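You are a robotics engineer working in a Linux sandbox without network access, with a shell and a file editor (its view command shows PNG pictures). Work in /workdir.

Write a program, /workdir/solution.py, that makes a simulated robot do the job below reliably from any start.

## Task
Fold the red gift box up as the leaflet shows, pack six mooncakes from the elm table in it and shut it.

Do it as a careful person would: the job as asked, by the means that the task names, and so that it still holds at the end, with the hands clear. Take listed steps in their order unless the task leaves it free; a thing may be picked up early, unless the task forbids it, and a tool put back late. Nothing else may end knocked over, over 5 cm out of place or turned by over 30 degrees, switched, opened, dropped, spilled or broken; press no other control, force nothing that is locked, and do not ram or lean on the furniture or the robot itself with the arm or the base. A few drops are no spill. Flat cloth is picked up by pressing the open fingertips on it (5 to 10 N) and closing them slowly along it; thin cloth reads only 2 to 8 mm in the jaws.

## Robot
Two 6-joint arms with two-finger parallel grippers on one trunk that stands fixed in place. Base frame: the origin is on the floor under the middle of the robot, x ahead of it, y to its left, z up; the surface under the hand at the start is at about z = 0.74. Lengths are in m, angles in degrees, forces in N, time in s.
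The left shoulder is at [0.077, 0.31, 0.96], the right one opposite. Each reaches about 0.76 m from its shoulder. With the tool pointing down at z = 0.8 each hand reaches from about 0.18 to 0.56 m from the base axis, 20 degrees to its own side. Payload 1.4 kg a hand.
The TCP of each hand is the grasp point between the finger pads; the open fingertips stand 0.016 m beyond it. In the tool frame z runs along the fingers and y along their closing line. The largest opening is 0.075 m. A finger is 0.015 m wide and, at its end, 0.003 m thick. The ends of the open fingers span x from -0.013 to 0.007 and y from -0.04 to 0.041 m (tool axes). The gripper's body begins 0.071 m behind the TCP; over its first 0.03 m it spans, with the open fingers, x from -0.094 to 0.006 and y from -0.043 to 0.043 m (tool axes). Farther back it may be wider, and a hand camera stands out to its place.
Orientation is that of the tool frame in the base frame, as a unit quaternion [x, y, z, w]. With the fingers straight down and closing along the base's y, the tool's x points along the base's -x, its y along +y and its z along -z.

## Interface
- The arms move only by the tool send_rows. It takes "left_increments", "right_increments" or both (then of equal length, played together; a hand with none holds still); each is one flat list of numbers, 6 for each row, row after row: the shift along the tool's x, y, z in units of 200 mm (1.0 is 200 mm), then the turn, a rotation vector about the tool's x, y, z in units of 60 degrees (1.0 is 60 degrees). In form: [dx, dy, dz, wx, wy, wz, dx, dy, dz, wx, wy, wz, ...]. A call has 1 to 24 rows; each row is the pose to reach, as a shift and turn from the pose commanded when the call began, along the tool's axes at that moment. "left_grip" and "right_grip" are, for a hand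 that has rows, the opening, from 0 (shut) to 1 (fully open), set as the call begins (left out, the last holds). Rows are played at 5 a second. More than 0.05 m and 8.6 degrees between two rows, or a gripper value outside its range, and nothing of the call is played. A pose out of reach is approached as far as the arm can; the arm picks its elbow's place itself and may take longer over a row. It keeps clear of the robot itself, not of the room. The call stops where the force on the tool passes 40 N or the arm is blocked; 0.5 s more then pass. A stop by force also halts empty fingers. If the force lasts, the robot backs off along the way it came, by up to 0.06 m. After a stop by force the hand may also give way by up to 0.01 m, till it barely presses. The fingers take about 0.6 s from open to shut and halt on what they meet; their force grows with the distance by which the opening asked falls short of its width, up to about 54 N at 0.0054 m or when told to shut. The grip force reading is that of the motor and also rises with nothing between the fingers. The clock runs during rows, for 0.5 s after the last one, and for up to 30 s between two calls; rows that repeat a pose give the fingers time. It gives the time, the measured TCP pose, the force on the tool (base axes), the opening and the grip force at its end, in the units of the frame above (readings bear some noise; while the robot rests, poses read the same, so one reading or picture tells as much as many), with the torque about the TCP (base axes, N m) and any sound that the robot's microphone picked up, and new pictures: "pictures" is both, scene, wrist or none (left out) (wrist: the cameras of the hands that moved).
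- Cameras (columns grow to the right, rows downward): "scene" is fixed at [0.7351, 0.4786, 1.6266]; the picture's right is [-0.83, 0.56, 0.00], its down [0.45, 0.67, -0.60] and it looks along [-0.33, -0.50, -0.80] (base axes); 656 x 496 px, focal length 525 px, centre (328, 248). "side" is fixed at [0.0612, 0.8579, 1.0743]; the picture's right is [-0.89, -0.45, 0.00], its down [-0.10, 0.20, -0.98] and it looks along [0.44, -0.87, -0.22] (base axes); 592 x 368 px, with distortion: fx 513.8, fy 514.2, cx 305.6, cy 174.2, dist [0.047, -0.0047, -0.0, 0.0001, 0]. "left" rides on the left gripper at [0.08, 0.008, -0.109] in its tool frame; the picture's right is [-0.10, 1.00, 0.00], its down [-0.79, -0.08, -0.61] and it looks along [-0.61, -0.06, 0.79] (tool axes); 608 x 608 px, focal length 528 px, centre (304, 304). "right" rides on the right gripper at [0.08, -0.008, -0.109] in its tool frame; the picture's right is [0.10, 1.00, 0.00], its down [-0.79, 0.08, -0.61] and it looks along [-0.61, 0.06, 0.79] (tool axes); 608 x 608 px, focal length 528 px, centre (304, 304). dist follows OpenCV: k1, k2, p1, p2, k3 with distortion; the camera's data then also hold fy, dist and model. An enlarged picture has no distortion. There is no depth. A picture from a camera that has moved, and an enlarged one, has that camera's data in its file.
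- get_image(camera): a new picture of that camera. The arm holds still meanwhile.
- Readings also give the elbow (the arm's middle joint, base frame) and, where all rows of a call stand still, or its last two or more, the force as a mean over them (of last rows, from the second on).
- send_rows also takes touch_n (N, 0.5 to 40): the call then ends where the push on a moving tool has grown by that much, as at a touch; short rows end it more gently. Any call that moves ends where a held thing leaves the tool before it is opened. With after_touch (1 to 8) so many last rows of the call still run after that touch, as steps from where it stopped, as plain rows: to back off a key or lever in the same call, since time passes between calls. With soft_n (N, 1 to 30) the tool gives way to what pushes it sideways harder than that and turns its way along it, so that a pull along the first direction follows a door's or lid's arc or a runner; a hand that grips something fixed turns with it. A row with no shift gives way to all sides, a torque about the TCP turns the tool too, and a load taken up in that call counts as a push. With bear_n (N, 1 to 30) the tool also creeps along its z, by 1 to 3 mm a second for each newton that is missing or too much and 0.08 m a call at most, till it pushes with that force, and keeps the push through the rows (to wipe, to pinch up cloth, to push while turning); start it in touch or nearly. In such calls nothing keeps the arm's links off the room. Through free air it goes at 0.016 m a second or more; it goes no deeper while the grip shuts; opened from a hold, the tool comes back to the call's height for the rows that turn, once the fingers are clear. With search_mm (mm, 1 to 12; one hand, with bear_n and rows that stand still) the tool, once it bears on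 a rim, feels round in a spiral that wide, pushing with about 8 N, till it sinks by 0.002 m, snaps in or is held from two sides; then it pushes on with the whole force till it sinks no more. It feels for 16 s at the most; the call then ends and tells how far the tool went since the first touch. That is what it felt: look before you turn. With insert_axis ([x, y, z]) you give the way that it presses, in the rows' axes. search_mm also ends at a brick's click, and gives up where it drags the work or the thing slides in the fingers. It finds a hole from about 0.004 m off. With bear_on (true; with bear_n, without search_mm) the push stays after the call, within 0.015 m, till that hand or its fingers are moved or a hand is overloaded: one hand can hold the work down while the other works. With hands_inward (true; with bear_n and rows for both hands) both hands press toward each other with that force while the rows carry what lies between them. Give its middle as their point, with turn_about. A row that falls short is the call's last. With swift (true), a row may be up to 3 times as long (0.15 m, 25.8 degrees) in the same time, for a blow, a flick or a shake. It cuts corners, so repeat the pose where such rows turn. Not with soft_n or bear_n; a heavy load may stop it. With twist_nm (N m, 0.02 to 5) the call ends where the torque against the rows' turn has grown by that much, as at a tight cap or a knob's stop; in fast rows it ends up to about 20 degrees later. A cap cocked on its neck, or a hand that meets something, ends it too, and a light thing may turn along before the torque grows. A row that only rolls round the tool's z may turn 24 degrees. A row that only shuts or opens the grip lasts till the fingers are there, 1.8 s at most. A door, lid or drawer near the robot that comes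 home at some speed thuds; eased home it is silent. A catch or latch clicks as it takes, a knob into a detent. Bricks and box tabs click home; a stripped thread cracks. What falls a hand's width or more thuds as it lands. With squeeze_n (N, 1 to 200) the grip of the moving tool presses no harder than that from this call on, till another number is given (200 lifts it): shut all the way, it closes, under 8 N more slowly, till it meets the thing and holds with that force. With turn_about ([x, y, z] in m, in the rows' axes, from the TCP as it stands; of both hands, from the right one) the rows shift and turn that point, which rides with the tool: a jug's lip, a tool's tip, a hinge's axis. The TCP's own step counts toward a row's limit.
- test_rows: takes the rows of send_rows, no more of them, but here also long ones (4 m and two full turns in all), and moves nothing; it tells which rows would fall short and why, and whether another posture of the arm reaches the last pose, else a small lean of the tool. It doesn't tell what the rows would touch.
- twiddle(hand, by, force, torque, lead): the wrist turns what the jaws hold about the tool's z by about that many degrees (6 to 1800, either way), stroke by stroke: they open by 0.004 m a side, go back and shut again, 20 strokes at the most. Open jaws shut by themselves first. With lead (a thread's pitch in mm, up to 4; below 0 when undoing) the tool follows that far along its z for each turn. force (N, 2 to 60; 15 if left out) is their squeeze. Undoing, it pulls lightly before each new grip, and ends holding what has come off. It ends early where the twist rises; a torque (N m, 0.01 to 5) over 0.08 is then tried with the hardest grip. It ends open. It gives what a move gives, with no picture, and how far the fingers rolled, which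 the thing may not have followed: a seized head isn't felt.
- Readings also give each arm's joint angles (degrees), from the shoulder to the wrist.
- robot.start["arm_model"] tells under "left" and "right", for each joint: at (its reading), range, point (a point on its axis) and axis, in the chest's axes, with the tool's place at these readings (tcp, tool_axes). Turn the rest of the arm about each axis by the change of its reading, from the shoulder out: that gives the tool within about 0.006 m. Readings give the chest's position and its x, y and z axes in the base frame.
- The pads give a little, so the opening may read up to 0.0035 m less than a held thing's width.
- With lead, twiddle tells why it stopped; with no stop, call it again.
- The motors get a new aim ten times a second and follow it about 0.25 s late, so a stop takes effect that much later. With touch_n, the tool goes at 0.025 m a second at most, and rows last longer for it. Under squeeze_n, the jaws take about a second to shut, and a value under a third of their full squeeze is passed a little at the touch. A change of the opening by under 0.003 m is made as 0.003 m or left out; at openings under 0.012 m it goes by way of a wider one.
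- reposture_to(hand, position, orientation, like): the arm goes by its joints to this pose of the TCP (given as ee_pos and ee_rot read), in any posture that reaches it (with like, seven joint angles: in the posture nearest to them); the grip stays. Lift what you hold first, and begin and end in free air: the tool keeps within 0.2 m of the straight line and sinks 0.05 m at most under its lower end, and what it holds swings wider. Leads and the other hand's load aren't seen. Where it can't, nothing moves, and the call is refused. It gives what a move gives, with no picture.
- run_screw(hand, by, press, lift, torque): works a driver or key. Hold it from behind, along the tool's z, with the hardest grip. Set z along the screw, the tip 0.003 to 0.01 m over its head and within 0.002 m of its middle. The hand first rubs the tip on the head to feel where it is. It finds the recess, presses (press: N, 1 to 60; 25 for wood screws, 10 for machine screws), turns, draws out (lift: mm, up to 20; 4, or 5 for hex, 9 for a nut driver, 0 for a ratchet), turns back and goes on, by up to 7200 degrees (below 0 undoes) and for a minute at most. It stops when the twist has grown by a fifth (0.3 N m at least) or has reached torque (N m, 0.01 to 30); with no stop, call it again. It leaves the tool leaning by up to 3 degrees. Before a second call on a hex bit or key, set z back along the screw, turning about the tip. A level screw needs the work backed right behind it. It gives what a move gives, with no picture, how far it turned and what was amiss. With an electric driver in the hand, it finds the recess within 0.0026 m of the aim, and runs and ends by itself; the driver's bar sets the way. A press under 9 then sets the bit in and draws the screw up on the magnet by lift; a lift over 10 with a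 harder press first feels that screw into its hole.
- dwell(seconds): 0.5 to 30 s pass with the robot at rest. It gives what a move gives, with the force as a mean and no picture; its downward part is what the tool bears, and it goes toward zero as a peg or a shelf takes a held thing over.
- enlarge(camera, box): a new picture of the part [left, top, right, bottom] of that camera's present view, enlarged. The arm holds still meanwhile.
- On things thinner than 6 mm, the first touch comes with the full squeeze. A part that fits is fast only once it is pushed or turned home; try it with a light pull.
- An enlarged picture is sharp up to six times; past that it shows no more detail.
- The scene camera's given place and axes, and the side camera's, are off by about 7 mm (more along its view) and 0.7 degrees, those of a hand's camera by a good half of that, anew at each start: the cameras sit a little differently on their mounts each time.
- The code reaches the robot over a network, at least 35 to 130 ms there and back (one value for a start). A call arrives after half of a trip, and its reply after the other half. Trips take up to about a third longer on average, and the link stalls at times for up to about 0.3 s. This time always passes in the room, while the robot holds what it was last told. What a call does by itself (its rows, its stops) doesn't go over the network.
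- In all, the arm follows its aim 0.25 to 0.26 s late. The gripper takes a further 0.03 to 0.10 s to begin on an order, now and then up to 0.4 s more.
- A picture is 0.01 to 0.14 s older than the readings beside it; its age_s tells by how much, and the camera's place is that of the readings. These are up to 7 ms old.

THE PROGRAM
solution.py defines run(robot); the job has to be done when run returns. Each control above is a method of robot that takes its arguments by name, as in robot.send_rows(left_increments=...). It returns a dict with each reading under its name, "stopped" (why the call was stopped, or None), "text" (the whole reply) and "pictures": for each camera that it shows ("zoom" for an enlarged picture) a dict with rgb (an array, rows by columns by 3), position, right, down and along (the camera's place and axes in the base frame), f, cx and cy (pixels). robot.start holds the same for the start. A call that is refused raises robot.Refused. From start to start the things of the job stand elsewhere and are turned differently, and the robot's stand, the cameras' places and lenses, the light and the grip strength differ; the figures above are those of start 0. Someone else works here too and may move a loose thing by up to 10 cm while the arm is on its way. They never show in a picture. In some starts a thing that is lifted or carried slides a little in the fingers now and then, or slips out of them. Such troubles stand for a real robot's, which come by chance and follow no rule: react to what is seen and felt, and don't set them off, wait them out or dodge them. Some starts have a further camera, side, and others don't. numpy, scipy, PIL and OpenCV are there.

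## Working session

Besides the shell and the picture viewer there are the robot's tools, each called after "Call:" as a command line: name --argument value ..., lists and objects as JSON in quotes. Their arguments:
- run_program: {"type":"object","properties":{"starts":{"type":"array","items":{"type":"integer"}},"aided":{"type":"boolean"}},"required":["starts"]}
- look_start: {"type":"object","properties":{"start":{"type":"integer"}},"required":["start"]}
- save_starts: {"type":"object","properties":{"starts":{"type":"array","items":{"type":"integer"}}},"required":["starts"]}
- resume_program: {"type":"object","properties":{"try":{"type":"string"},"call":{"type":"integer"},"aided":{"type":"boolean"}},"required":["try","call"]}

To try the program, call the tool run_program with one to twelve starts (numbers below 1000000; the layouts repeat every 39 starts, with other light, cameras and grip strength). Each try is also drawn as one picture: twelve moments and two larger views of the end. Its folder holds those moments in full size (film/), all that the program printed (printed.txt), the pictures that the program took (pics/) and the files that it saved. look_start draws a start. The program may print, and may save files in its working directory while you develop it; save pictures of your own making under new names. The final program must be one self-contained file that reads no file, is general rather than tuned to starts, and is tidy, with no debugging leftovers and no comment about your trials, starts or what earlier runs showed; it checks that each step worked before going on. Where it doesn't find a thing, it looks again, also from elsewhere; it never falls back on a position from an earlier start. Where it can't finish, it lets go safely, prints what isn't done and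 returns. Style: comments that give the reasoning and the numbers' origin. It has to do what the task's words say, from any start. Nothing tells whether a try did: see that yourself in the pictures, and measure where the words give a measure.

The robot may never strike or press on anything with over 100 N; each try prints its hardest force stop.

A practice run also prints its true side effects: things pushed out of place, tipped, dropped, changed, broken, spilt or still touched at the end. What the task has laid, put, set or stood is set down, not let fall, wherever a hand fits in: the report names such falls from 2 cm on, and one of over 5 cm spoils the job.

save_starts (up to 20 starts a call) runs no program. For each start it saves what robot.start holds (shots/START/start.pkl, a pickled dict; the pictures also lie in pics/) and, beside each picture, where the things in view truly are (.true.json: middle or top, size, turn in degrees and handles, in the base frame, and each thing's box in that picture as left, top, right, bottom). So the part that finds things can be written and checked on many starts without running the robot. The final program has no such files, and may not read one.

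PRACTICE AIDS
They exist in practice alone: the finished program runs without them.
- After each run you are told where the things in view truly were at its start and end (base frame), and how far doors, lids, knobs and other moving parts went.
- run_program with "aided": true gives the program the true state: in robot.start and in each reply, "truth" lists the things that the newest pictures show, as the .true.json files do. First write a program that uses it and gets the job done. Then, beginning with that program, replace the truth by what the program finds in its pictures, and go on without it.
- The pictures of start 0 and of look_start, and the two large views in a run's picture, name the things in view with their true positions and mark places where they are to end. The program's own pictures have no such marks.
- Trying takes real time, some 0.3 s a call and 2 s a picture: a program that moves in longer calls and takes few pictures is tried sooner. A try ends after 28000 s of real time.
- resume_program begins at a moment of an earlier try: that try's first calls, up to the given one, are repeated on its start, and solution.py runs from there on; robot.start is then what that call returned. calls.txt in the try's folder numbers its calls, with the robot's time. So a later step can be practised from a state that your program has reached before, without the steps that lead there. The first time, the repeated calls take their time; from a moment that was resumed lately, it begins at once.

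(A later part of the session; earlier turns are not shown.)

Call:
run_program --starts '[32,35,23,30,7,12,18,20]' --aided true

```text
start 32: the program ran to its end; ended at 789 s after 403 calls; force stops 0; side effects: none; picture: runs/093_start32/film.png
truly, at the start (base frame, m): red gift box middle [0.422, 0.037, 0.741], turned -179.0 degrees; mooncake middle [0.487, -0.297, 0.753], turned -10.0 degrees; red gift box inside top [0.422, 0.035, 0.743], turned -179.0 degrees; mooncake middle [0.638, -0.2, 0.753], turned 44.0 degrees; mooncake middle [0.501, 0.286, 0.753], turned -73.0 degrees; mooncake middle [0.642, 0.145, 0.753], turned 20.0 degrees; mooncake middle [0.407, -0.313, 0.753], turned -39.0 degrees; mooncake middle [0.353, 0.274, 0.753], turned -104.0 degrees; red gift box right lid wing middle [0.317, -0.152, 0.741], turned to 0.0 degrees (shut 90.0, open 0.0); red gift box right back ear middle [0.306, -0.059, 0.741], turned to 0.0 degrees (shut 90.0, open 0.0); red gift box lid middle [0.425, -0.147, 0.741], turned to 0.0 degrees (shut 90.0, open 0.0); red gift box back wall middle [0.423, -0.058, 0.741], turned to -0.0 degrees (shut 90.0, open 0.0); red gift box right side middle [0.305, 0.035, 0.741], turned to 0.0 degrees (shut 90.0, open 0.0); red gift box lid flap middle [0.426, -0.233, 0.741], turned to 0.0 degrees (shut 90.0, open 0.0); green lead middle [0.393, 0.445, 0.742]; wide green plug middle [0.372, 0.559, 0.744], turned -107.0 degrees
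truly, at the end (base frame, m): red gift box middle [0.383, 0.013, 0.741], turned 171.0 degrees; mooncake middle [0.489, -0.32, 0.753], turned -24.0 degrees; red gift box inside top [0.383, 0.011, 0.743], turned 171.0 degrees; mooncake middle [0.638, -0.2, 0.753], turned 44.0 degrees; mooncake middle [0.501, 0.286, 0.753], turned -73.0 degrees; mooncake middle [0.65, 0.148, 0.753], turned 28.0 degrees; mooncake middle [0.405, -0.326, 0.753], turned -37.0 degrees; mooncake middle [0.353, 0.274, 0.753], turned -104.0 degrees; red gift box lid flap middle [0.339, -0.253, 0.742], turned to 0.2 degrees (shut 90.0, open 0.0); red gift box right lid wing middle [0.247, -0.154, 0.742], turned to 0.1 degrees (shut 90.0, open 0.0); red gift box lid middle [0.353, -0.169, 0.742], turned to -0.7 degrees (shut 90.0, open 0.0); red gift box right front ear middle [0.323, 0.096, 0.764], turned to 87.1 degrees (shut 90.0, open 0.0); red gift box inner wall middle [0.397, 0.098, 0.793], turned to 75.5 degrees (shut 90.0, open 0.0); red gift box wall top middle [0.4, 0.112, 0.777], turned to 13.3 degrees (shut 90.0, open 0.0); red gift box right back ear middle [0.298, -0.046, 0.764], turned to 86.4 degrees (shut 90.0, open 0.0); red gift box front wall middle [0.398, 0.099, 0.758], turned to 52.4 degrees (shut 90.0, open 0.0)
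truly, parts that move: red gift box right lid wing turns from 90 (shut) to 0 (open) degrees: 0 at the start, 0 to 0.1 on the way, 0.1 at the end; red gift box right back ear turns from 90 (shut) to 0 (open) degrees: 0 at the start, -16.9 to 146.1 on the way, 86.4 at the end; red gift box lid turns from 90 (shut) to 0 (open) degrees: 0 at the start, -0.7 to 1.3 on the way, -0.7 at the end; red gift box back wall turns from 90 (shut) to 0 (open) degrees: -0 at the start, -1.2 to 15.2 on the way, 7.2 at the end; red gift box right side turns from 90 (shut) to 0 (open) degrees: 0 at the start, 0 to 143.5 on the way, 85.4 at the end; red gift box lid flap turns from 90 (shut) to 0 (open) degrees: 0 at the start, 0 to 0.2 on the way, 0.2 at the end; red gift box right front ear turns from 90 (shut) to 0 (open) degrees: 0 at the start, -16.5 to 146.6 on the way, 87.1 at the end; red gift box inner wall turns from 90 (shut) to 0 (open) degrees: 0 at the start, -0.1 to 127.4 on the way, 75.5 at the end
Not done: RollFront doesn't work out.

start 35: the program ran to its end; ended at 741 s after 385 calls; force stops 0; side effects: none; picture: runs/093_start35/film.png
truly, at the start (base frame, m): red gift box middle [0.393, -0.033, 0.741], turned 178.0 degrees; mooncake middle [0.403, 0.214, 0.753], turned -48.0 degrees; red gift box inside top [0.393, -0.035, 0.743], turned 178.0 degrees; mooncake middle [0.507, -0.387, 0.753], turned 57.0 degrees; mooncake middle [0.426, -0.385, 0.753], turned -23.0 degrees; mooncake middle [0.323, -0.387, 0.753], turned -72.0 degrees; mooncake middle [0.512, 0.265, 0.753], turned 8.0 degrees; mooncake middle [0.283, 0.226, 0.753], turned -116.0 degrees; red gift box right back ear middle [0.273, -0.123, 0.741], turned to 0.0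 degrees (shut 90.0, open 0.0); red gift box right lid wing middle [0.279, -0.216, 0.741], turned to 0.0 degrees (shut 90.0, open 0.0); red gift box right front ear middle [0.28, 0.068, 0.741], turned to 0.0 degrees (shut 90.0, open 0.0); red gift box back wall middle [0.39, -0.128, 0.741], turned to -0.0 degrees (shut 90.0, open 0.0); red gift box lid middle [0.387, -0.217, 0.741], turned to 0.0 degrees (shut 90.0, open 0.0); red gift box right side middle [0.276, -0.029, 0.741], turned to 0.0 degrees (shut 90.0, open 0.0); red gift box wall top middle [0.398, 0.086, 0.741], turned to -0.0 degrees (shut 90.0, open 0.0); red gift box front wall middle [0.397, 0.062, 0.741], turned to -0.0 degrees (shut 90.0, open 0.0)
truly, at the end (base frame, m): red gift box middle [0.443, -0.009, 0.742], turned 169.0 degrees; mooncake middle [0.402, 0.222, 0.753], turned -45.0 degrees; red gift box inside top [0.443, -0.01, 0.743], turned 169.0 degrees; mooncake middle [0.508, -0.392, 0.753], turned 56.0 degrees; mooncake middle [0.428, -0.393, 0.753], turned -29.0 degrees; mooncake middle [0.323, -0.387, 0.753], turned -72.0 degrees; mooncake middle [0.512, 0.265, 0.753], turned 8.0 degrees; mooncake middle [0.283, 0.226, 0.753], turned -116.0 degrees; red gift box lid flap middle [0.39, -0.273, 0.742], turned to 0.1 degrees (shut 90.0, open 0.0); red gift box right lid wing middle [0.301, -0.171, 0.742], turned to 0.1 degrees (shut 90.0, open 0.0); red gift box lid middle [0.407, -0.189, 0.742], turned to -0.2 degrees (shut 90.0, open 0.0); green lead middle [0.343, 0.395, 0.742]; red gift box right back ear middle [0.356, -0.064, 0.764], turned to 87.0 degrees (shut 90.0, open 0.0); red gift box right front ear middle [0.386, 0.076, 0.764], turned to 86.9 degrees (shut 90.0, open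 0.0); red gift box back wall middle [0.425, -0.101, 0.742], turned to 0.2 degrees (shut 90.0, open 0.0); yellow lead middle [0.423, 0.395, 0.742]
truly, parts that move: red gift box right back ear turns from 90 (shut) to 0 (open) degrees: 0 at the start, -17.4 to 147.2 on the way, 87 at the end; red gift box right lid wing turns from 90 (shut) to 0 (open) degrees: 0 at the start, 0 to 0.1 on the way, 0.1 at the end; red gift box right front ear turns from 90 (shut) to 0 (open) degrees: 0 at the start, -17 to 146.5 on the way, 86.9 at the end; red gift box back wall turns from 90 (shut) to 0 (open) degrees: -0 at the start, -1.2 to 13.4 on the way, 0.2 at the end; red gift box lid turns from 90 (shut) to 0 (open) degrees: 0 at the start, -0.2 to 2.3 on the way, -0.2 at the end; red gift box right side turns from 90 (shut) to 0 (open) degrees: 0 at the start, 0 to 143.7 on the way, 85.5 at the end; red gift box wall top turns from 90 (shut) to 0 (open) degrees: -0 at the start, -0.1 to 110.3 on the way, 60.3 at the end; red gift box front wall turns from 90 (shut) to 0 (open) degrees: -0 at the start, -1.2 to 91.3 on the way, 52.3 at the end
Not done: RollFront doesn't work out.

start 23: the program ran to its end; ended at 762 s after 382 calls; force stops 1, the hardest at 40 N; side effects: none; picture: runs/093_start23/film.png
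truly, at the start (base frame, m): red gift box middle [0.395, 0.015, 0.741], turned -178.0 degrees; mooncake middle [0.535, 0.204, 0.753], turned 13.0 degrees; red gift box inside top [0.395, 0.014, 0.743], turned -178.0 degrees; mooncake middle [0.427, -0.329, 0.753], turned -3.0 degrees; mooncake middle [0.36, 0.245, 0.753], turned -59.0 degrees; mooncake middle [0.456, 0.286, 0.753], turned -50.0 degrees; mooncake middle [0.345, -0.336, 0.753], turned -62.0 degrees; mooncake middle [0.599, -0.279, 0.753], turned 54.0 degrees; red gift box right lid wing middle [0.294, -0.175, 0.741], turned to 0.0 degrees (shut 90.0, open 0.0); red gift box right back ear middle [0.281, -0.082, 0.741], turned to 0.0 degrees (shut 90.0, open 0.0); red gift box lid middle [0.401, -0.169, 0.741], turned to 0.0 degrees (shut 90.0, open 0.0); red gift box right front ear middle [0.276, 0.108, 0.741], turned to 0.0 degrees (shut 90.0, open 0.0); red gift box back wall middle [0.398, -0.08, 0.741], turned to -0.0 degrees (shut 90.0, open 0.0); red gift box right side middle [0.278, 0.012, 0.741], turned to 0.0 degrees (shut 90.0, open 0.0); red gift box lid flap middle [0.403, -0.254, 0.741], turned to 0.0 degrees (shut 90.0, open 0.0); red gift box front wall middle [0.393, 0.11, 0.741], turned to -0.0 degrees (shut 90.0, open 0.0)
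truly, at the end (base frame, m): red gift box middle [0.383, 0.014, 0.742], turned 170.0 degrees; mooncake middle [0.535, 0.204, 0.753], turned 13.0 degrees; red gift box inside top [0.383, 0.012, 0.743], turned 170.0 degrees; mooncake middle [0.425, -0.352, 0.753], turned -4.0 degrees; mooncake middle [0.36, 0.245, 0.753], turned -59.0 degrees; mooncake middle [0.456, 0.286, 0.753], turned -50.0 degrees; mooncake middle [0.343, -0.343, 0.753], turned -62.0 degrees; mooncake middle [0.599, -0.279, 0.753], turned 54.0 degrees; red gift box right front ear middle [0.325, 0.098, 0.764], turned to 87.2 degrees (shut 90.0, open 0.0); red gift box lid flap middle [0.335, -0.251, 0.742], turned to 0.6 degrees (shut 90.0, open 0.0); red gift box inner wall middle [0.398, 0.097, 0.791], turned to 81.0 degrees (shut 90.0, open 0.0); red gift box wall top middle [0.401, 0.113, 0.777], turned to 14.8 degrees (shut 90.0, open 0.0); red gift box right lid wing middle [0.244, -0.151, 0.742], turned to 0.2 degrees (shut 90.0, open 0.0); red gift box lid middle [0.35, -0.167, 0.742], turned to -0.0 degrees (shut 90.0, open 0.0); red gift box right side middle [0.287, 0.031, 0.762], turned to 86.0 degrees (shut 90.0, open 0.0); red gift box front wall middle [0.399, 0.099, 0.758], turned to 52.4 degrees (shut 90.0, open 0.0)
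truly, parts that move: red gift box right lid wing turns from 90 (shut) to 0 (open) degrees: 0 at the start, 0 to 0.2 on the way, 0.2 at the end; red gift box right back ear turns from 90 (shut) to 0 (open) degrees: 0 at the start, -19.5 to 146.9 on the way, 86.9 at the end; red gift box lid turns from 90 (shut) to 0 (open) degrees: 0 at the start, -0.3 to 3.1 on the way, -0 at the end; red gift box right front ear turns from 90 (shut) to 0 (open) degrees: 0 at the start, -19.1 to 146.8 on the way, 87.2 at the end; red gift box back wall turns from 90 (shut) to 0 (open) degrees: -0 at the start, -0.7 to 14.6 on the way, 6.3 at the end; red gift box right side turns from 90 (shut) to 0 (open) degrees: 0 at the start, 0 to 144.5 on the way, 86 at the end; red gift box lid flap turns from 90 (shut) to 0 (open) degrees: 0 at the start, 0 to 0.6 on the way, 0.6 at the end; red gift box front wall turns from 90 (shut) to 0 (open) degrees: -0 at the start, -0.4 to 90.6 on the way, 52.4 at the end
CreaseRim: stopped in row 1 (right hand): the force on the tool passed its limit at 40 N (the readings are from after the stop); the commanded pose is now the measured one
Not done: RollFront doesn't work out.

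start 30: the program ran to its end; ended at 1037 s after 498 calls; force stops 0; side effects: none; picture: runs/093_start30/film.png
truly, at the start (base frame, m): red gift box middle [0.402, -0.026, 0.741], turned 150.0 degrees; mooncake middle [0.268, 0.15, 0.753], turned -78.0 degrees; red gift box inside top [0.401, -0.028, 0.743], turned 150.0 degrees; mooncake middle [0.641, -0.33, 0.753], turned 11.0 degrees; mooncake middle [0.54, 0.173, 0.753], turned 30.0 degrees; mooncake middle [0.41, -0.345, 0.753], turned -31.0 degrees; mooncake middle [0.498, -0.226, 0.753], turned -49.0 degrees; mooncake middle [0.452, 0.232, 0.753], turned -69.0 degrees; small green plug middle [0.364, 0.507, 0.744], turned 88.0 degrees; wide green plug middle [0.322, 0.509, 0.744], turned -107.0 degrees; wide yellow plug middle [0.402, 0.509, 0.744], turned -21.0 degrees; red gift box lid middle [0.309, -0.185, 0.741], turned to 0.0 degrees (shut 90.0, open 0.0); red gift box lid flap middle [0.267, -0.259, 0.741], turned to 0.0 degrees (shut 90.0, open 0.0); red gift box left lid wing middle [0.401, -0.242, 0.741], turned to 0.0 degrees (shut 90.0, open 0.0); pocket torch middle [0.518, 0.514, 0.804], turned -90.0 degrees; small yellow plug middle [0.444, 0.507, 0.744], turned 83.0 degrees
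truly, at the end (base frame, m): red gift box middle [0.415, 0.212, 0.742], turned 166.0 degrees; mooncake middle [0.467, 0.159, 0.756], turned -14.0 degrees; red gift box inside top [0.415, 0.21, 0.744], turned 166.0 degrees; mooncake middle [0.492, 0.092, 0.756], turned 63.0 degrees; mooncake middle [0.268, 0.15, 0.753], turned -78.0 degrees; mooncake middle [0.41, -0.354, 0.753], turned -38.0 degrees; mooncake middle [0.556, -0.253, 0.753], turned -26.0 degrees; mooncake middle [0.464, 0.302, 0.753], turned -70.0 degrees; red gift box right lid wing middle [0.281, 0.063, 0.783], turned to 85.8 degrees (shut 90.0, open 0.0); red gift box right back ear middle [0.326, 0.16, 0.762], turned to 86.7 degrees (shut 90.0, open 0.0); red gift box right side middle [0.321, 0.236, 0.763], turned to 88.6 degrees (shut 90.0, open 0.0); red gift box lid flap middle [0.354, -0.025, 0.808], turned to 70.6 degrees (shut 90.0, open 0.0); red gift box right front ear middle [0.363, 0.298, 0.764], turned to 89.5 degrees (shut 90.0, open 0.0); red gift box lid middle [0.37, 0.038, 0.768], turned to 15.6 degrees (shut 90.0, open 0.0); red gift box back wall middle [0.391, 0.12, 0.743], turned to 4.9 degrees (shut 90.0, open 0.0); red gift box wall top middle [0.432, 0.28, 0.785], turned to 80.5 degrees (shut 90.0, open 0.0)
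truly, parts that move: red gift box lid turns from 90 (shut) to 0 (open) degrees: 0 at the start, -0.9 to 37.1 on the way, 15.6 at the end; red gift box lid flap turns from 90 (shut) to 0 (open) degrees: 0 at the start, 0 to 119.8 on the way, 70.6 at the end; red gift box left lid wing turns from 90 (shut) to 0 (open) degrees: 0 at the start, 0 to 144.6 on the way, 85.7 at the end; red gift box back wall turns from 90 (shut) to 0 (open) degrees: -0 at the start, -0.7 to 66.8 on the way, 4.9 at the end; red gift box right front ear turns from 90 (shut) to 0 (open) degrees: 0 at the start, -19.9 to 147.1 on the way, 89.5 at the end; red gift box right lid wing turns from 90 (shut) to 0 (open) degrees: 0 at the start, 0 to 144.5 on the way, 85.8 at the end; red gift box left back ear turns from 90 (shut) to 0 (open) degrees: 0 at the start, -28.2 to 143 on the way, 84.6 at the end; red gift box right back ear turns from 90 (shut) to 0 (open) degrees: 0 at the start, -20.3 to 146.4 on the way, 86.7 at the end
('wing', 1): the box isn't where it was
cake 3: a cake isn't where it was
cake 3: a cake isn't where it was
cake 3: a cake isn't where it was
cake 3: a cake isn't where it was
cake 3: a cake isn't where it was
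Not done: cake 3 doesn't work out.

start 7: the program ran to its end; ended at 788 s after 392 calls; force stops 0; side effects: none; picture: runs/093_start7/film.png
truly, at the start (base frame, m): red gift box middle [0.37, -0.085, 0.741], turned 154.0 degrees; mooncake middle [0.366, 0.163, 0.753], turned -94.0 degrees; red gift box inside top [0.369, -0.087, 0.743], turned 154.0 degrees; mooncake middle [0.452, 0.213, 0.753], turned 25.0 degrees; mooncake middle [0.456, 0.127, 0.753], turned -53.0 degrees; mooncake middle [0.469, -0.456, 0.753], turned 34.0 degrees; mooncake middle [0.453, -0.366, 0.753], turned -25.0 degrees; mooncake middle [0.335, -0.444, 0.753], turned -52.0 degrees; wide green plug middle [0.322, 0.459, 0.744], turned -107.0 degrees; green lead middle [0.343, 0.345, 0.742]; small green plug middle [0.364, 0.457, 0.744], turned 88.0 degrees; wide yellow plug middle [0.402, 0.459, 0.744], turned -21.0 degrees; yellow lead middle [0.423, 0.345, 0.742]; small yellow plug middle [0.444, 0.457, 0.744], turned 83.0 degrees; pocket torch middle [0.518, 0.464, 0.804], turned -90.0 degrees; red gift box back wall middle [0.328, -0.17, 0.741], turned to -0.0 degrees (shut 90.0, open 0.0)
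truly, at the end (base frame, m): red gift box middle [0.452, -0.023, 0.741], turned 156.0 degrees; mooncake middle [0.366, 0.163, 0.753], turned -94.0 degrees; red gift box inside top [0.451, -0.025, 0.743], turned 156.0 degrees; mooncake middle [0.452, 0.213, 0.753], turned 25.0 degrees; mooncake middle [0.456, 0.127, 0.753], turned -53.0 degrees; mooncake middle [0.469, -0.456, 0.753], turned 34.0 degrees; mooncake middle [0.453, -0.366, 0.753], turned -25.0 degrees; mooncake middle [0.335, -0.444, 0.753], turned -52.0 degrees; red gift box lid flap middle [0.344, -0.27, 0.744], turned to 0.3 degrees (shut 90.0, open 0.0); red gift box lid middle [0.378, -0.192, 0.743], turned to -1.0 degrees (shut 90.0, open 0.0); red gift box right lid wing middle [0.279, -0.152, 0.743], turned to 0.1 degrees (shut 90.0, open 0.0); green lead middle [0.343, 0.345, 0.742]; red gift box left lid wing middle [0.476, -0.238, 0.744], turned to 1.2 degrees (shut 90.0, open 0.0); red gift box right back ear middle [0.355, -0.06, 0.763], turned to 86.8 degrees (shut 90.0, open 0.0); red gift box back wall middle [0.414, -0.11, 0.742], turned to 1.5 degrees (shut 90.0, open 0.0); yellow lead middle [0.423, 0.345, 0.742]
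truly, parts that move: red gift box back wall turns from 90 (shut) to 0 (open) degrees: -0 at the start, -1.2 to 16.8 on the way, 1.5 at the end; red gift box lid turns from 90 (shut) to 0 (open) degrees: -0 at the start, -1 to 2.1 on the way, -1 at the end; red gift box lid flap turns from 90 (shut) to 0 (open) degrees: 0 at the start, 0 to 0.3 on the way, 0.3 at the end; red gift box right lid wing turns from 90 (shut) to 0 (open) degrees: 0 at the start, 0 to 0.1 on the way, 0.1 at the end; red gift box left lid wing turns from 90 (shut) to 0 (open) degrees: 0 at the start, 0 to 7 on the way, 1.2 at the end; red gift box right front ear turns from 90 (shut) to 0 (open) degrees: 0 at the start, -22.3 to 146.5 on the way, 87.3 at the end; red gift box right back ear turns from 90 (shut) to 0 (open) degrees: 0 at the start, -22.8 to 146.6 on the way, 86.8 at the end; red gift box wall top turns from 90 (shut) to 0 (open) degrees: -0 at the start, -2.8 to 106.9 on the way, 19.2 at the end
Not done: RollFront doesn't work out.

start 12: the program ran to its end; ended at 918 s after 434 calls; force stops 0; side effects: none; picture: runs/093_start12/film.png
truly, at the start (base frame, m): red gift box middle [0.515, 0.106, 0.741], turned 152.0 degrees; mooncake middle [0.483, 0.341, 0.753], turned -86.0 degrees; red gift box inside top [0.514, 0.104, 0.743], turned 152.0 degrees; mooncake middle [0.75, -0.204, 0.753], turned 56.0 degrees; mooncake middle [0.445, -0.264, 0.753], turned -95.0 degrees; mooncake middle [0.589, 0.342, 0.753], turned -48.0 degrees; mooncake middle [0.553, -0.258, 0.753], turned 5.0 degrees; mooncake middle [0.675, 0.338, 0.753], turned -13.0 degrees; red gift box right lid wing middle [0.331, -0.008, 0.741], turned to 0.0 degrees (shut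 90.0, open 0.0); red gift box lid flap middle [0.387, -0.131, 0.741], turned to 0.0 degrees (shut 90.0, open 0.0); red gift box lid middle [0.427, -0.057, 0.741], turned to -0.0 degrees (shut 90.0, open 0.0); red gift box right back ear middle [0.367, 0.078, 0.741], turned to 0.0 degrees (shut 90.0, open 0.0); red gift box back wall middle [0.47, 0.022, 0.741], turned to -0.0 degrees (shut 90.0, open 0.0); red gift box left lid wing middle [0.52, -0.11, 0.741], turned to 0.0 degrees (shut 90.0, open 0.0); red gift box right side middle [0.411, 0.161, 0.741], turned to 0.0 degrees (shut 90.0, open 0.0); red gift box left back ear middle [0.573, -0.033, 0.741], turned to 0.0 degrees (shut 90.0, open 0.0)
truly, at the end (base frame, m): red gift box middle [0.135, 0.234, 0.08], turned 54.0 degrees; mooncake middle [0.483, 0.341, 0.753], turned -86.0 degrees; mooncake middle [0.75, -0.204, 0.753], turned 56.0 degrees; mooncake middle [0.448, -0.266, 0.753], turned -94.0 degrees; mooncake middle [0.589, 0.342, 0.753], turned -48.0 degrees; mooncake middle [0.553, -0.258, 0.753], turned 5.0 degrees; mooncake middle [0.675, 0.338, 0.753], turned -13.0 degrees; green lead middle [0.493, 0.495, 0.742]
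truly, parts that move: red gift box right lid wing turns from 90 (shut) to 0 (open) degrees: 0 at the start, 0 to 0 on the way, 0 at the end; red gift box lid flap turns from 90 (shut) to 0 (open) degrees: 0 at the start, 0 to 0.1 on the way, 0.1 at the end; red gift box lid turns from 90 (shut) to 0 (open) degrees: -0 at the start, -0.3 to 2.6 on the way, 0 at the end; red gift box right back ear turns from 90 (shut) to 0 (open) degrees: 0 at the start, -19.9 to 147.3 on the way, 87.1 at the end; red gift box back wall turns from 90 (shut) to 0 (open) degrees: -0 at the start, -2.7 to 13.3 on the way, 6.7 at the end; red gift box left lid wing turns from 90 (shut) to 0 (open) degrees: 0 at the start, 0 to 6 on the way, 1.3 at the end; red gift box right side turns from 90 (shut) to 0 (open) degrees: 0 at the start, 0 to 144.7 on the way, 86 at the end; red gift box left back ear turns from 90 (shut) to 0 (open) degrees: 0 at the start, -26.4 to 145.9 on the way, 85.4 at the end
RaiseSides: stopped in row 19 (right hand): the arm was blocked (hand on something outside); the commanded pose is now the measured one
Not done: the box can't be found.

start 18: the program ran to its end; ended at 757 s after 393 calls; force stops 1, the hardest at 40 N; side effects: none; picture: runs/093_start18/film.png
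truly, at the start (base frame, m): red gift box middle [0.445, 0.029, 0.741], turned 150.0 degrees; mooncake middle [0.507, 0.268, 0.753], turned -39.0 degrees; red gift box inside top [0.444, 0.027, 0.743], turned 150.0 degrees; mooncake middle [0.664, -0.361, 0.753], turned 36.0 degrees; mooncake middle [0.474, -0.328, 0.753], turned -29.0 degrees; mooncake middle [0.392, 0.244, 0.753], turned -94.0 degrees; mooncake middle [0.378, -0.331, 0.753], turned -39.0 degrees; mooncake middle [0.662, 0.191, 0.753], turned 35.0 degrees; wide green plug middle [0.372, 0.509, 0.744], turned -107.0 degrees; red gift box lid middle [0.353, -0.131, 0.741], turned to -0.0 degrees (shut 90.0, open 0.0); small green plug middle [0.414, 0.507, 0.744], turned 88.0 degrees; red gift box right lid wing middle [0.259, -0.08, 0.741], turned to 0.0 degrees (shut 90.0, open 0.0); red gift box lid flap middle [0.311, -0.205, 0.741], turned to 0.0 degrees (shut 90.0, open 0.0); wide yellow plug middle [0.452, 0.509, 0.744], turned -21.0 degrees; red gift box back wall middle [0.398, -0.054, 0.741], turned to -0.0 degrees (shut 90.0, open 0.0); green lead middle [0.393, 0.395, 0.742]
truly, at the end (base frame, m): red gift box middle [0.409, -0.02, 0.741], turned -180.0 degrees; mooncake middle [0.507, 0.268, 0.753], turned -39.0 degrees; red gift box inside top [0.409, -0.022, 0.743], turned -180.0 degrees; mooncake middle [0.664, -0.361, 0.753], turned 36.0 degrees; mooncake middle [0.476, -0.35, 0.753], turned -29.0 degrees; mooncake middle [0.392, 0.244, 0.753], turned -94.0 degrees; mooncake middle [0.379, -0.36, 0.753], turned -29.0 degrees; mooncake middle [0.662, 0.191, 0.753], turned 35.0 degrees; red gift box right lid wing middle [0.302, -0.207, 0.742], turned to 0.3 degrees (shut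 90.0, open 0.0); red gift box lid flap middle [0.41, -0.289, 0.742], turned to 0.1 degrees (shut 90.0, open 0.0); red gift box lid middle [0.41, -0.204, 0.742], turned to -0.7 degrees (shut 90.0, open 0.0); red gift box right back ear middle [0.335, -0.092, 0.763], turned to 86.4 degrees (shut 90.0, open 0.0); red gift box back wall middle [0.409, -0.115, 0.742], turned to 0.7 degrees (shut 90.0, open 0.0); green lead middle [0.393, 0.395, 0.742]; red gift box wall top middle [0.409, 0.08, 0.777], turned to 14.9 degrees (shut 90.0, open 0.0); red gift box inner wall middle [0.409, 0.065, 0.791], turned to 80.1 degrees (shut 90.0, open 0.0)
truly, parts that move: red gift box lid turns from 90 (shut) to 0 (open) degrees: -0 at the start, -0.7 to 2.4 on the way, -0.7 at the end; red gift box right lid wing turns from 90 (shut) to 0 (open) degrees: 0 at the start, 0 to 0.3 on the way, 0.3 at the end; red gift box lid flap turns from 90 (shut) to 0 (open) degrees: 0 at the start, 0 to 0.1 on the way, 0.1 at the end; red gift box back wall turns from 90 (shut) to 0 (open) degrees: -0 at the start, -1.6 to 15.1 on the way, 0.7 at the end; red gift box left lid wing turns from 90 (shut) to 0 (open) degrees: 0 at the start, 0 to 7.5 on the way, 1.3 at the end; red gift box right front ear turns from 90 (shut) to 0 (open) degrees: 0 at the start, -23 to 146.2 on the way, 87.7 at the end; red gift box right back ear turns from 90 (shut) to 0 (open) degrees: 0 at the start, -23.5 to 146.3 on the way, 86.4 at the end; red gift box front wall turns from 90 (shut) to 0 (open) degrees: -0 at the start, -1.8 to 90.7 on the way, 58.5 at the end
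('side', -1): stopped in row 11 (left hand): the force on the tool passed its limit at 40 N (the readings are from after the stop); the commanded pose is now the measured one
Not done: RollFront doesn't work out.

start 20: the program ran to its end; ended at 895 s after 429 calls; force stops 1, the hardest at 40 N; side effects: none; picture: runs/093_start20/film.png
truly, at the start (base frame, m): red gift box middle [0.531, 0.03, 0.741], turned 147.0 degrees; mooncake middle [0.479, -0.306, 0.753], turned 1.0 degrees; red gift box inside top [0.53, 0.028, 0.743], turned 147.0 degrees; mooncake middle [0.473, 0.25, 0.753], turned -40.0 degrees; mooncake middle [0.396, 0.247, 0.753], turned -87.0 degrees; mooncake middle [0.672, 0.268, 0.753], turned 10.0 degrees; mooncake middle [0.374, -0.279, 0.753], turned -85.0 degrees; mooncake middle [0.648, -0.313, 0.753], turned -13.0 degrees; green lead middle [0.393, 0.445, 0.742]; wide green plug middle [0.372, 0.559, 0.744], turned -107.0 degrees; small green plug middle [0.414, 0.557, 0.744], turned 88.0 degrees; red gift box right lid wing middle [0.339, -0.069, 0.741], turned to 0.0 degrees (shut 90.0, open 0.0); red gift box lid flap middle [0.385, -0.197, 0.741], turned to 0.0 degrees (shut 90.0, open 0.0); wide yellow plug middle [0.452, 0.559, 0.744], turned -21.0 degrees; yellow lead middle [0.473, 0.445, 0.742]; red gift box lid middle [0.431, -0.125, 0.741], turned to 0.0 degrees (shut 90.0, open 0.0)
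truly, at the end (base frame, m): red gift box middle [0.45, -0.024, 0.742], turned -175.0 degrees; mooncake middle [0.485, -0.331, 0.753], turned 2.0 degrees; red gift box inside top [0.45, -0.026, 0.743], turned -175.0 degrees; mooncake middle [0.473, 0.251, 0.753], turned -41.0 degrees; mooncake middle [0.396, 0.247, 0.753], turned -87.0 degrees; mooncake middle [0.672, 0.268, 0.753], turned 10.0 degrees; mooncake middle [0.361, -0.298, 0.753], turned -84.0 degrees; mooncake middle [0.648, -0.313, 0.753], turned -13.0 degrees; red gift box right lid wing middle [0.358, -0.22, 0.742], turned to 0.1 degrees (shut 90.0, open 0.0); red gift box right back ear middle [0.382, -0.102, 0.763], turned to 86.8 degrees (shut 90.0, open 0.0); red gift box lid middle [0.465, -0.208, 0.742], turned to -0.1 degrees (shut 90.0, open 0.0); red gift box lid flap middle [0.472, -0.293, 0.742], turned to 0.2 degrees (shut 90.0, open 0.0); red gift box back wall middle [0.458, -0.119, 0.742], turned to 0.1 degrees (shut 90.0, open 0.0); red gift box right side middle [0.353, -0.032, 0.762], turned to 87.9 degrees (shut 90.0, open 0.0); red gift box right front ear middle [0.373, 0.041, 0.763], turned to 87.6 degrees (shut 90.0, open 0.0); red gift box inner wall middle [0.443, 0.061, 0.792], turned to 75.0 degrees (shut 90.0, open 0.0)
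truly, parts that move: red gift box right lid wing turns from 90 (shut) to 0 (open) degrees: 0 at the start, 0 to 0.1 on the way, 0.1 at the end; red gift box lid flap turns from 90 (shut) to 0 (open) degrees: 0 at the start, 0 to 0.2 on the way, 0.2 at the end; red gift box lid turns from 90 (shut) to 0 (open) degrees: 0 at the start, -0.2 to 3.1 on the way, -0.1 at the end; red gift box right front ear turns from 90 (shut) to 0 (open) degrees: 0 at the start, -27.8 to 147.3 on the way, 87.6 at the end; red gift box right side turns from 90 (shut) to 0 (open) degrees: 0 at the start, 0 to 147.8 on the way, 87.9 at the end; red gift box left lid wing turns from 90 (shut) to 0 (open) degrees: 0 at the start, 0 to 7.4 on the way, 1.4 at the end; red gift box right back ear turns from 90 (shut) to 0 (open) degrees: 0 at the start, -27.8 to 146.7 on the way, 86.8 at the end; red gift box front wall turns from 90 (shut) to 0 (open) degrees: -0 at the start, -2.8 to 90.6 on the way, 60.6 at the end
('side', 1): stopped in row 4 (right hand): the force on the tool passed its limit at 40 N (the readings are from after the stop); the commanded pose is now the measured one
('side', -1): the right jaws don't hold what they should
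Not done: RollFront doesn't work out.
```

```bash
cd /workdir && cat dev/o.sh dev/seg.sh && dev/o.sh 093_start32 80 200
```

```text
#!/bin/bash
# o.sh RUNPREFIX [tail lines] [width]
cd /workdir; for d in $(ls -d runs/$1* | sort -V); do echo "=== $d"; tail -n ${2:-200} $d/out.txt | sed 's/; the commanded pose.*//; s/\[real.*//; s/ v[0-9]* [0-9.]*s//; s/stopped in row/row/; s/ (left hand)/L/; s/ (right hand)/R/; s/the held thing left the tool/slip/; s/VISION FAIL/VF/; s/  */ /g' | cut -c1-${3:-170}; done
#!/bin/bash
# seg.sh RUN FROMCALL TOCALL : calls.log part
awk -v a=$2 -v b=$3 '$1 ~ /^[0-9]+$/ {on=($1>=a && $1<=b)} on && !/get_image|enlarge|   call/' /workdir/runs/$1/calls.log | sed 's/; the commanded pose.*//; s/\[real.*//; s/stopped in row/row/; s/ (left hand)/L/; s/ (right hand)/R/; s/the held thing left the tool/slip/; s/\.\( \|\]\)/\1/g; s/\[ */[/g; s/  */ /g' | cut -c1-${4:-170}
=== runs/093_start32
 calibrate@20 t=28 B(0.420,0.037,181) | err(2,-0,0.1) cakes 6+0
Drag@20 1.01 left (-0.095, 0, 5, 180, 0) (0.2, 0.05, 5, 135, 0) -> (0.48,0.08,195) 
 look@29 t=73 B(0.462,0.068,189) | err(2,-2,-0.2) cakes 6+0
RaiseSides@29 0.91 right ((38, 22), 0, 30, -1) (-0.045, 35, 90, 0) 
 look@56 t=126 B(0.465,0.068,189) sN52 sF28 | err(2,-1,0.4) cakes 6+0
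Carry@56 1.05 left (('side', 1), 0, 0, 1) -> (0.42,0.03,164) 
 look@67 t=146 B(0.441,0.031,165) sN52 sF28 | err(4,0,-0.4) cakes 6+0
sN@67 0.93 right (0, 35, -1) 
 look@80 t=177 B(0.444,0.034,165) sN85 sF24 feN-4 beN-5 | err(4,1,-0.1) cakes 6+0
Carry@80 1.05 left (('side', 1), 0, 0, 1) -> (0.42,0.03,172) 
 look@91 t=196 B(0.426,0.030,172) sN85 sF24 feN-4 beN-5 | err(4,-0,0.1) cakes 6+0
sF@91 0.68 left (-0.045, 35, -1) 
 look@107 t=233 B(0.430,0.023,171) sN85 sF88 feN-4 feF-13 beN-5 beF-13 | err(3,-0,0.2) cakes 6+0
Carry@107 1.05 left (('side', 1), 0, 0, 1) -> (0.42,0.03,180) 
 look@118 t=254 B(0.423,0.030,180) sN85 sF88 feN-4 feF-13 beN-5 beF-13 | err(3,-1,-0.1) cakes 6+0
beN@118 0.86 right (147, 0, 1, 34) (-0.135, 0, 150, 0) 
 look@134 t=296 B(0.422,0.030,180) sN83 sF88 feN-4 feF-13 beN87 beF-13 | err(3,-1,-0.3) cakes 6+0
Carry@134 1.05 left (('side', 1), 0, 0, 1) -> (0.39,0.03,172) 
 look@145 t=320 B(0.398,0.032,173) sN85 sF88 feN-4 feF-13 beN87 beF-13 | err(4,-0,-0.4) cakes 6+0
beF@145 0.57 right (147, 12, 1, 0) (-0.135, 0, 240, 0) 
 look@161 t=360 B(0.397,0.032,173) sN85 sF87 feN-4 feF-13 beN87 beF86 | err(5,-0,-0.4) cakes 6+0
feN@161 0.93 left (147, 0, -1, 18) (0.16, 0, 180, 0) 
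 look@177 t=398 B(0.396,0.032,173) sN85 sF87 feN87 feF-13 beN87 beF86 | err(5,-1,-0.2) cakes 6+0
feF@177 0.90 left (147, 12, -1, 18) (0.19, 0, 180, 0) 
 look@193 t=435 B(0.397,0.033,172) sN85 sF88 feN87 feF86 beN87 beF86 | err(6,-1,0.5) cakes 6+0
CreaseRim@193 0.93 left (12, -0.018, 30, -1) (0.04, 30, 270, 0) 
 look@222 t=493 B(0.400,0.029,172) fr22 ri58 in3 sN85 sF88 feN87 feF87 beN87 beF86 | err(6,0,0.2) in+13 ri-11 VF cakes 6+0
RollFront@222 0.85 left (20, -1) (0.058, 42, 270, 0) 
 call 242 row 2L: slip
 look@258 t=554 B(0.401,0.029,172) fr52 ri58 in40 sN85 sF88 feN87 feF87 beN87 beF86 | err(7,0,-0.1) in+76 ri+15 fr+8 VF cakes 6+0
RollFront@258 0.86 left (20, -1) (0.058, 42, 270, 0) 
 call 278 row 1L: slip
 call 282 row 2L: slip
 look@295 t=618 B(0.402,0.029,171) fr52 ri58 in54 sN85 sF88 feN87 feF87 beN86 beF86 | err(7,0,0.5) feN+4 ri+24 in+53 VF cakes 6+0
RollFront@295 0.87 left (20, -1) (0.058, 42, 270, 0) 
 call 308 row 3L: slip
 look@331 t=677 B(0.390,0.022,172) fr52 ri13 in76 ba8 sN85 sF88 feN87 feF88 beN86 beF86 | err(8,-1,-0.3) in+9 ri-8 cakes 6+0
RollFront@331 0.89 left (0, -1) (0.058, 42, 270, 0) 
 call 344 row 4L: slip
 look@367 t=733 B(0.388,0.014,171) fr52 ri14 in76 ba5 sN85 sF88 feN87 feF87 beN86 beF86 | err(8,0,-0.5) in-15 ri+15 VF cakes 6+0
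RollFront@367 0.89 left (20, -1) (0.058, 42, 270, 0) 
 call 380 row 4L: slip
 look@403 t=789 B(0.376,0.014,171) fr52 ri13 in76 ba7 sN85 sF88 feN87 feF89 beN86 beF86 | err(7,0,-0.4) in-4 ri+5 cakes 6+0
END
[sim 789 calls 403 real 2098 cpu 113 rss 432]
```

```bash
cd /workdir && cat /tmp/mock_a.txt | cut -c1-260
```

```text
== 0 box [0.502, 0.014] 146.0 edge 0.26 end -0.53 leaflet x 0.65 6 cakes
   RaiseSides sN Carry sF Carry beN beF feN feF CreaseRim RollFront LockFront LiftLid Carry wF Carry wN Carry flap c1 c2 c3 c4 c5 c6 ShutLid:0.3 PressLid
   sim 770 s, 323 calls, 117 pics, cpu 45
== 1 box [0.494, 0.066] 203.0 edge 0.31 end -0.43 leaflet x 0.78 6 cakes
('back ear', -1): no way is free
('back ear', -1): no way is free
('back ear', -1): no way is free
('back ear', -1): no way is free
('back ear', -1): no way is free
Not done: ('back ear', -1) doesn't work out.
   RaiseSides Carry sN sF beN
   sim 157 s, 63 calls, 40 pics, cpu 20
== 2 box [0.461, -0.022] 195.0 edge 0.27 end -0.53 leaflet x 0.66 6 cakes
   Drag RaiseSides Carry sN Carry sF beN beF feN feF CreaseRim RollFront LockFront LiftLid Carry wF:0.4 Carry wN Carry flap c1 c2 c3 c4 c5 c6 ShutLid:0.3 PressLid
   sim 786 s, 328 calls, 121 pics, cpu 60
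== 3 box [0.36, -0.035] 192.0 edge 0.15 end -0.54 leaflet x 0.52 6 cakes
RaiseSides: no way is free
RaiseSides: no way is free
RaiseSides: no way is free
RaiseSides: no way is free
RaiseSides: no way is free
Not done: RaiseSides doesn't work out.
   
   sim 3 s, 1 calls, 18 pics, cpu 30
== 4 box [0.331, -0.004] 210.0 edge 0.17 end -0.52 leaflet x 0.53 6 cakes
   Drag:0.3 RaiseSides:0.3 Carry sN Carry sF beN beF Carry feN feF CreaseRim Carry RollFront LockFront LiftLid Carry wF Carry wN:0.4 flap c1 c2 c3 c4 c5 c6 Carry ShutLid:0.4 PressLid
   sim 825 s, 345 calls, 129 pics, cpu 79
== 5 box [0.489, 0.034] 177.0 edge 0.31 end -0.46 leaflet x 0.74 6 cakes
   Drag RaiseSides Carry sN Carry sF Carry beN Carry beF feN feF CreaseRim RollFront LockFront LiftLid Carry wF Carry wN Carry flap c1 c2 c3 c4 c5 c6 ShutLid:0.3 PressLid
   sim 810 s, 342 calls, 129 pics, cpu 50
== 6 box [0.43, 0.036] 190.0 edge 0.26 end -0.51 leaflet x 0.72 6 cakes
   Drag RaiseSides Carry sN Carry sF beN beF feN feF CreaseRim RollFront LockFront LiftLid Carry wF Carry wN Carry flap c1 c2 c3 c4 c5 c6 ShutLid:0.3 PressLid
   sim 790 s, 328 calls, 121 pics, cpu 55
== 7 box [0.37, -0.085] 154.0 edge 0.20 end -0.58 leaflet x 0.61 6 cakes
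   RaiseSides:0.3 sN Carry sF Carry beN:-0.1 beF feN feF CreaseRim Carry RollFront LockFront LiftLid Carry wF:0.4 Carry wN flap c1 c2 c3 c4 c5 c6 Carry ShutLid:0.4 PressLid
   sim 784 s, 330 calls, 121 pics, cpu 62
== 8 box [0.482, 0.062] 169.0 edge 0.31 end -0.46 leaflet x 0.70 6 cakes
   Drag RaiseSides Carry sN Carry sF Carry beN Carry beF feN feF CreaseRim RollFront LockFront LiftLid Carry wF:0.4 Carry wN Carry flap c1 c2 c3 c4 c5:0.2 c6:-0.1 ShutLid:0.3 PressLid
   sim 809 s, 344 calls, 129 pics, cpu 58
== 9 box [0.477, 0.024] 179.0 edge 0.26 end -0.47 leaflet x 0.67 6 cakes
   Drag RaiseSides Carry sN Carry sF Carry beN Carry beF feN feF CreaseRim RollFront LockFront LiftLid Carry wF:0.4 Carry wN Carry flap c1 c2 c3 c4 c5 c6 ShutLid:0.3 PressLid
   sim 813 s, 343 calls, 129 pics, cpu 61
== 10 box [0.489, 0.051] 187.0 edge 0.26 end -0.50 leaflet x 0.66 6 cakes
   RaiseSides Carry sN Carry sF Carry beN Carry beF feN feF CreaseRim RollFront LockFront LiftLid Carry wF Carry wN Carry flap c1 c2 c3 c4 c5 c6 ShutLid:0.3 PressLid
   sim 806 s, 338 calls, 125 pics, cpu 64
== 11 box [0.477, 0.005] 157.0 edge 0.30 end -0.52 leaflet x 0.70 6 cakes
   RaiseSides sN Carry sF Carry beN beF feN feF CreaseRim RollFront LockFront LiftLid Carry wF:0.4 Carry wN Carry flap c1 c2 c3 c4 c5 c6:0.1 ShutLid:0.3 PressLid
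   sim 774 s, 323 calls, 117 pics, cpu 46
== 12 box [0.515, 0.106] 152.0 edge 0.35 end -0.43 leaflet x 0.77 6 cakes
   RaiseSides sN Carry sF beN Carry Carry beF:0.4 Carry feN Carry feF CreaseRim RollFront LockFront LiftLid Carry wF:0.4 Carry wN Carry flap c1 c2 c3 c4 c5 c6:-0.4 Carry ShutLid:0.3 PressLid
   sim 818 s, 352 calls, 133 pics, cpu 63
== 13 box [0.387, 0.036] 153.0 edge 0.21 end -0.49 leaflet x 0.61 6 cakes
   Drag RaiseSides:0.4 sN sF Carry beN Carry beF feN feF CreaseRim RollFront LockFront Carry LiftLid Carry wF Carry wN Carry flap c1 c2 c3 c4 c5 c6:0.1 ShutLid:0.3 PressLid
   sim 808 s, 337 calls, 125 pics, cpu 76
== 14 box [0.503, 0.068] 170.0 edge 0.27 end -0.49 leaflet x 0.66 6 cakes
   Drag RaiseSides Carry sN Carry sF Carry beN Carry beF feN feF CreaseRim RollFront LockFront LiftLid Carry wF:0.4 Carry wN Carry flap c1 c2 c3 c4 c5 c6 ShutLid:0.3 PressLid
   sim 817 s, 343 calls, 129 pics, cpu 65
== 15 box [0.428, -0.104] 146.0 edge 0.26 end -0.59 leaflet x 0.69 6 cakes
   RaiseSides sN Carry sF Carry beN beF feN feF CreaseRim RollFront LockFront LiftLid Carry wF Carry wN flap c1 c2 c3 c4 c5 c6 Carry ShutLid:0.4 PressLid
   sim 782 s, 324 calls, 117 pics, cpu 45
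== 16 box [0.449, 0.01] 182.0 edge 0.26 end -0.43 leaflet x 0.64 6 cakes
   RaiseSides Carry sN Carry sF beN beF feN feF CreaseRim RollFront LockFront LiftLid Carry wF:0.4 Carry wN Carry flap c1 c2 c3 c4 c5 c6 ShutLid:0.3 PressLid
   sim 767 s, 327 calls, 117 pics, cpu 46
== 17 box [0.432, 0.096] 183.0 edge 0.26 end -0.43 leaflet x 0.67 6 cakes
   Drag RaiseSides Carry sN Carry sF Carry beN Carry beF feN feF CreaseRim RollFront LockFront LiftLid Carry wF:0.4 Carry wN Carry flap c1 c2 c3 c4 c5 c6:0.4 ShutLid:0.3 PressLid
   sim 812 s, 345 calls, 129 pics, cpu 71
== 18 box [0.445, 0.029] 150.0 edge 0.25 end -0.50 leaflet x 0.70 6 cakes
   RaiseSides sN Carry sF beN beF feN feF CreaseRim RollFront LockFront LiftLid Carry wF Carry wN Carry flap c1 c2 c3 c4 c5 c6:0.4 ShutLid:0.3 PressLid
   sim 764 s, 316 calls, 113 pics, cpu 42
== 19 box [0.465, 0.111] 160.0 edge 0.23 end -0.43 leaflet x 0.68 6 cakes
   Drag RaiseSides Carry sN sF Carry beN Carry beF feN feF CreaseRim RollFront LockFront LiftLid Carry wF Carry wN Carry flap c1 c2 c3 c4 c5 c6 ShutLid:0.3 PressLid
   sim 778 s, 336 calls, 125 pics, cpu 69
== 20 box [0.531, 0.03] 147.0 edge 0.27 end -0.43 leaflet x 0.70 6 cakes
   RaiseSides sN Carry sF Carry beN Carry beF:0.3 Carry feN feF CreaseRim RollFront LockFront Carry LiftLid Carry wF Carry wN Carry flap c1 c2 c3 c4 c5 c6:0.4 ShutLid:0.3 PressLid
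   sim 819 s, 344 calls, 129 pics, cpu 63
== 21 box [0.465, 0.026] 207.0 edge 0.28 end -0.46 leaflet x 0.68 6 cakes
   RaiseSides sN sF beN Carry beF feN feF CreaseRim RollFront LockFront LiftLid Carry wF:0.4 Carry wN Carry flap c1 c2 c3 c4 c5 c6 ShutLid:0.3 PressLid
   sim 767 s, 319 calls, 113 pics, cpu 43
== 22 box [0.468, 0.003] 204.0 edge 0.27 end -0.43 leaflet x 0.72 6 cakes
('back ear', -1): no way is free
('back ear', -1): no way is free
('back ear', -1): no way is free
('back ear', -1): no way is free
('back ear', -1): no way is free
Not done: ('back ear', -1) doesn't work out.
   RaiseSides sN sF beN
   sim 147 s, 56 calls, 36 pics, cpu 22
== 23 box [0.395, 0.015] 182.0 edge 0.22 end -0.44 leaflet x 0.60 6 cakes
   Drag RaiseSides Carry sN Carry sF beN beF feN feF CreaseRim RollFront LockFront LiftLid Carry wF Carry wN Carry flap c1 c2 c3 c4 c5 c6 ShutLid:0.3 PressLid
   sim 780 s, 330 calls, 121 pics, cpu 60
== 24 box [0.481, -0.014] 181.0 edge 0.30 end -0.53 leaflet x 0.71 6 cakes
   Drag RaiseSides Carry sN Carry sF Carry beN beF feN feF CreaseRim RollFront LockFront LiftLid Carry wF Carry wN Carry flap c1 c2 c3 c4 c5 c6:0.4 ShutLid:0.3 PressLid
   sim 796 s, 335 calls, 125 pics, cpu 59
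== 25 box [0.469, 0.035] 146.0 edge 0.26 end -0.47 leaflet x 0.69 6 cakes
   RaiseSides sN sF Carry beN beF feN feF CreaseRim RollFront LockFront LiftLid Carry wF Carry wN Carry flap c1 c2 c3 c4 c5 c6 ShutLid:0.3 PressLid
   sim 764 s, 316 calls, 113 pics, cpu 51
== 26 box [0.404, -0.036] 175.0 edge 0.26 end -0.53 leaflet x 0.69 6 cakes
   Drag RaiseSides Carry sN Carry sF beN beF feN feF CreaseRim Carry RollFront LockFront LiftLid Carry wF:0.4 Carry wN Carry flap c1 c2 c3 c4 c5 c6:0.4 ShutLid:0.3 PressLid
   sim 803 s, 335 calls, 125 pics, cpu 65
== 27 box [0.49, 0.047] 194.0 edge 0.26 end -0.43 leaflet x 0.67 6 cakes
('back ear', -1): no way is free
('back ear', -1): no way is free
('back ear', -1): no way is free
('back ear', -1): no way is free
('back ear', -1): no way is free
Not done: ('back ear', -1) doesn't work out.
   RaiseSides Carry sN sF beN
   sim 152 s, 62 calls, 40 pics, cpu 25
== 28 box [0.421, -0.016] 186.0 edge 0.22 end -0.51 leaflet x 0.67 6 cakes
   RaiseSides Carry sN sF Carry beN beF feN feF CreaseRim RollFront LockFront LiftLid Carry wF:0.4 Carry wN Carry flap c1 c2 c3 c4 c5 c6 ShutLid:0.3 PressLid
   sim 771 s, 323 calls, 117 pics, cpu 48
== 29 box [0.413, -0.005] 156.0 edge 0.26 end -0.51 leaflet x 0.69 6 cakes
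   Drag RaiseSides sN Carry sF Carry beN beF Carry feN feF CreaseRim RollFront LockFront LiftLid Carry wF:0.4 Carry wN Carry flap c1 c2 c3 c4 c5 c6 ShutLid:0.3 PressLid
   sim 802 s, 335 calls, 125 pics, cpu 63
== 30 box [0.402, -0.026] 150.0 edge 0.20 end -0.52 leaflet x 0.58 6 cakes
   Drag RaiseSides sN sF beN:0.3 Carry beF feN feF CreaseRim RollFront LockFront LiftLid Carry wF:0.4 Carry wN Carry flap c1 c2 c3 c4 c5 c6 ShutLid:0.3 PressLid
   sim 766 s, 320 calls, 117 pics, cpu 64
== 31 box [0.428, 0.052] 197.0 edge 0.25 end -0.48 leaflet x 0.63 6 cakes
   RaiseSides sN sF beN Carry beF feN feF CreaseRim RollFront LockFront LiftLid Carry wF:0.4 Carry wN Carry flap c1 c2 c3 c4 c5 c6 ShutLid:0.3 PressLid
   sim 763 s, 316 calls, 113 pics, cpu 43
== 32 box [0.422, 0.037] 181.0 edge 0.27 end -0.44 leaflet x 0.69 6 cakes
   Drag RaiseSides Carry sN Carry sF Carry beN Carry beF feN feF CreaseRim RollFront LockFront LiftLid Carry wF Carry wN Carry flap c1 c2 c3 c4 c5 c6:0.4 ShutLid:0.3 PressLid
   sim 809 s, 344 calls, 129 pics, cpu 59
== 33 box [0.413, -0.03] 152.0 edge 0.22 end -0.52 leaflet x 0.68 6 cakes
   Drag RaiseSides sN Carry sF Carry beN beF feN feF CreaseRim Carry RollFront LockFront LiftLid Carry wF:0.4 Carry wN Carry flap c1 c2 c3 c4 c5 c6 ShutLid:0.3 PressLid
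   sim 803 s, 336 calls, 125 pics, cpu 55
== 34 box [0.401, 0.068] 192.0 edge 0.18 end -0.48 leaflet x 0.55 6 cakes
   Drag RaiseSides:0.1 sN sF Carry beN Carry beF Carry feN feF CreaseRim RollFront LockFront LiftLid Carry wF:0.4 Carry wN Carry flap c1 c2 c3 c4 c5:0.4 c6:-0.5 ShutLid:0.3 PressLid
   sim 800 s, 338 calls, 125 pics, cpu 58
== 35 box [0.393, -0.033] 178.0 edge 0.22 end -0.50 leaflet x 0.48 6 cakes
   Drag RaiseSides Carry sN sF Carry beN beF feN feF CreaseRim Carry RollFront LockFront LiftLid Carry wF:0.4 Carry wN Carry flap c1 c2 c3 c4 c5 c6 ShutLid:0.3 PressLid
   sim 804 s, 337 calls, 125 pics, cpu 50
== 36 box [0.538, 0.086] 196.0 edge 0.30 end -0.44 leaflet x 0.73 6 cakes
   Drag RaiseSides Carry sN sF Carry beN Carry beF feN feF CreaseRim RollFront LockFront LiftLid Carry wF Carry wN Carry flap c1 c2 c3 c4 c5 c6:0.1 ShutLid:0.3 PressLid
   sim 800 s, 338 calls, 125 pics, cpu 71
== 37 box [0.417, 0.031] 203.0 edge 0.21 end -0.52 leaflet x 0.59 6 cakes
   Drag RaiseSides Carry sN Carry sF Carry beN Carry beF feN feF CreaseRim RollFront LockFront Carry LiftLid Carry wF Carry wN Carry flap c1 c2 c3 c4 c5 c6 ShutLid:0.3 PressLid
   sim 833 s, 352 calls, 133 pics, cpu 56
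== 38 box [0.367, 0.003] 187.0 edge 0.21 end -0.49 leaflet x 0.63 6 cakes
   Drag RaiseSides Carry sN Carry sF Carry beN beF feN feF CreaseRim RollFront LockFront LiftLid Carry wF:0.4 Carry wN Carry flap c1 c2 c3 c4 c5 c6 ShutLid:0.3 PressLid
   sim 806 s, 337 calls, 125 pics, cpu 61
```

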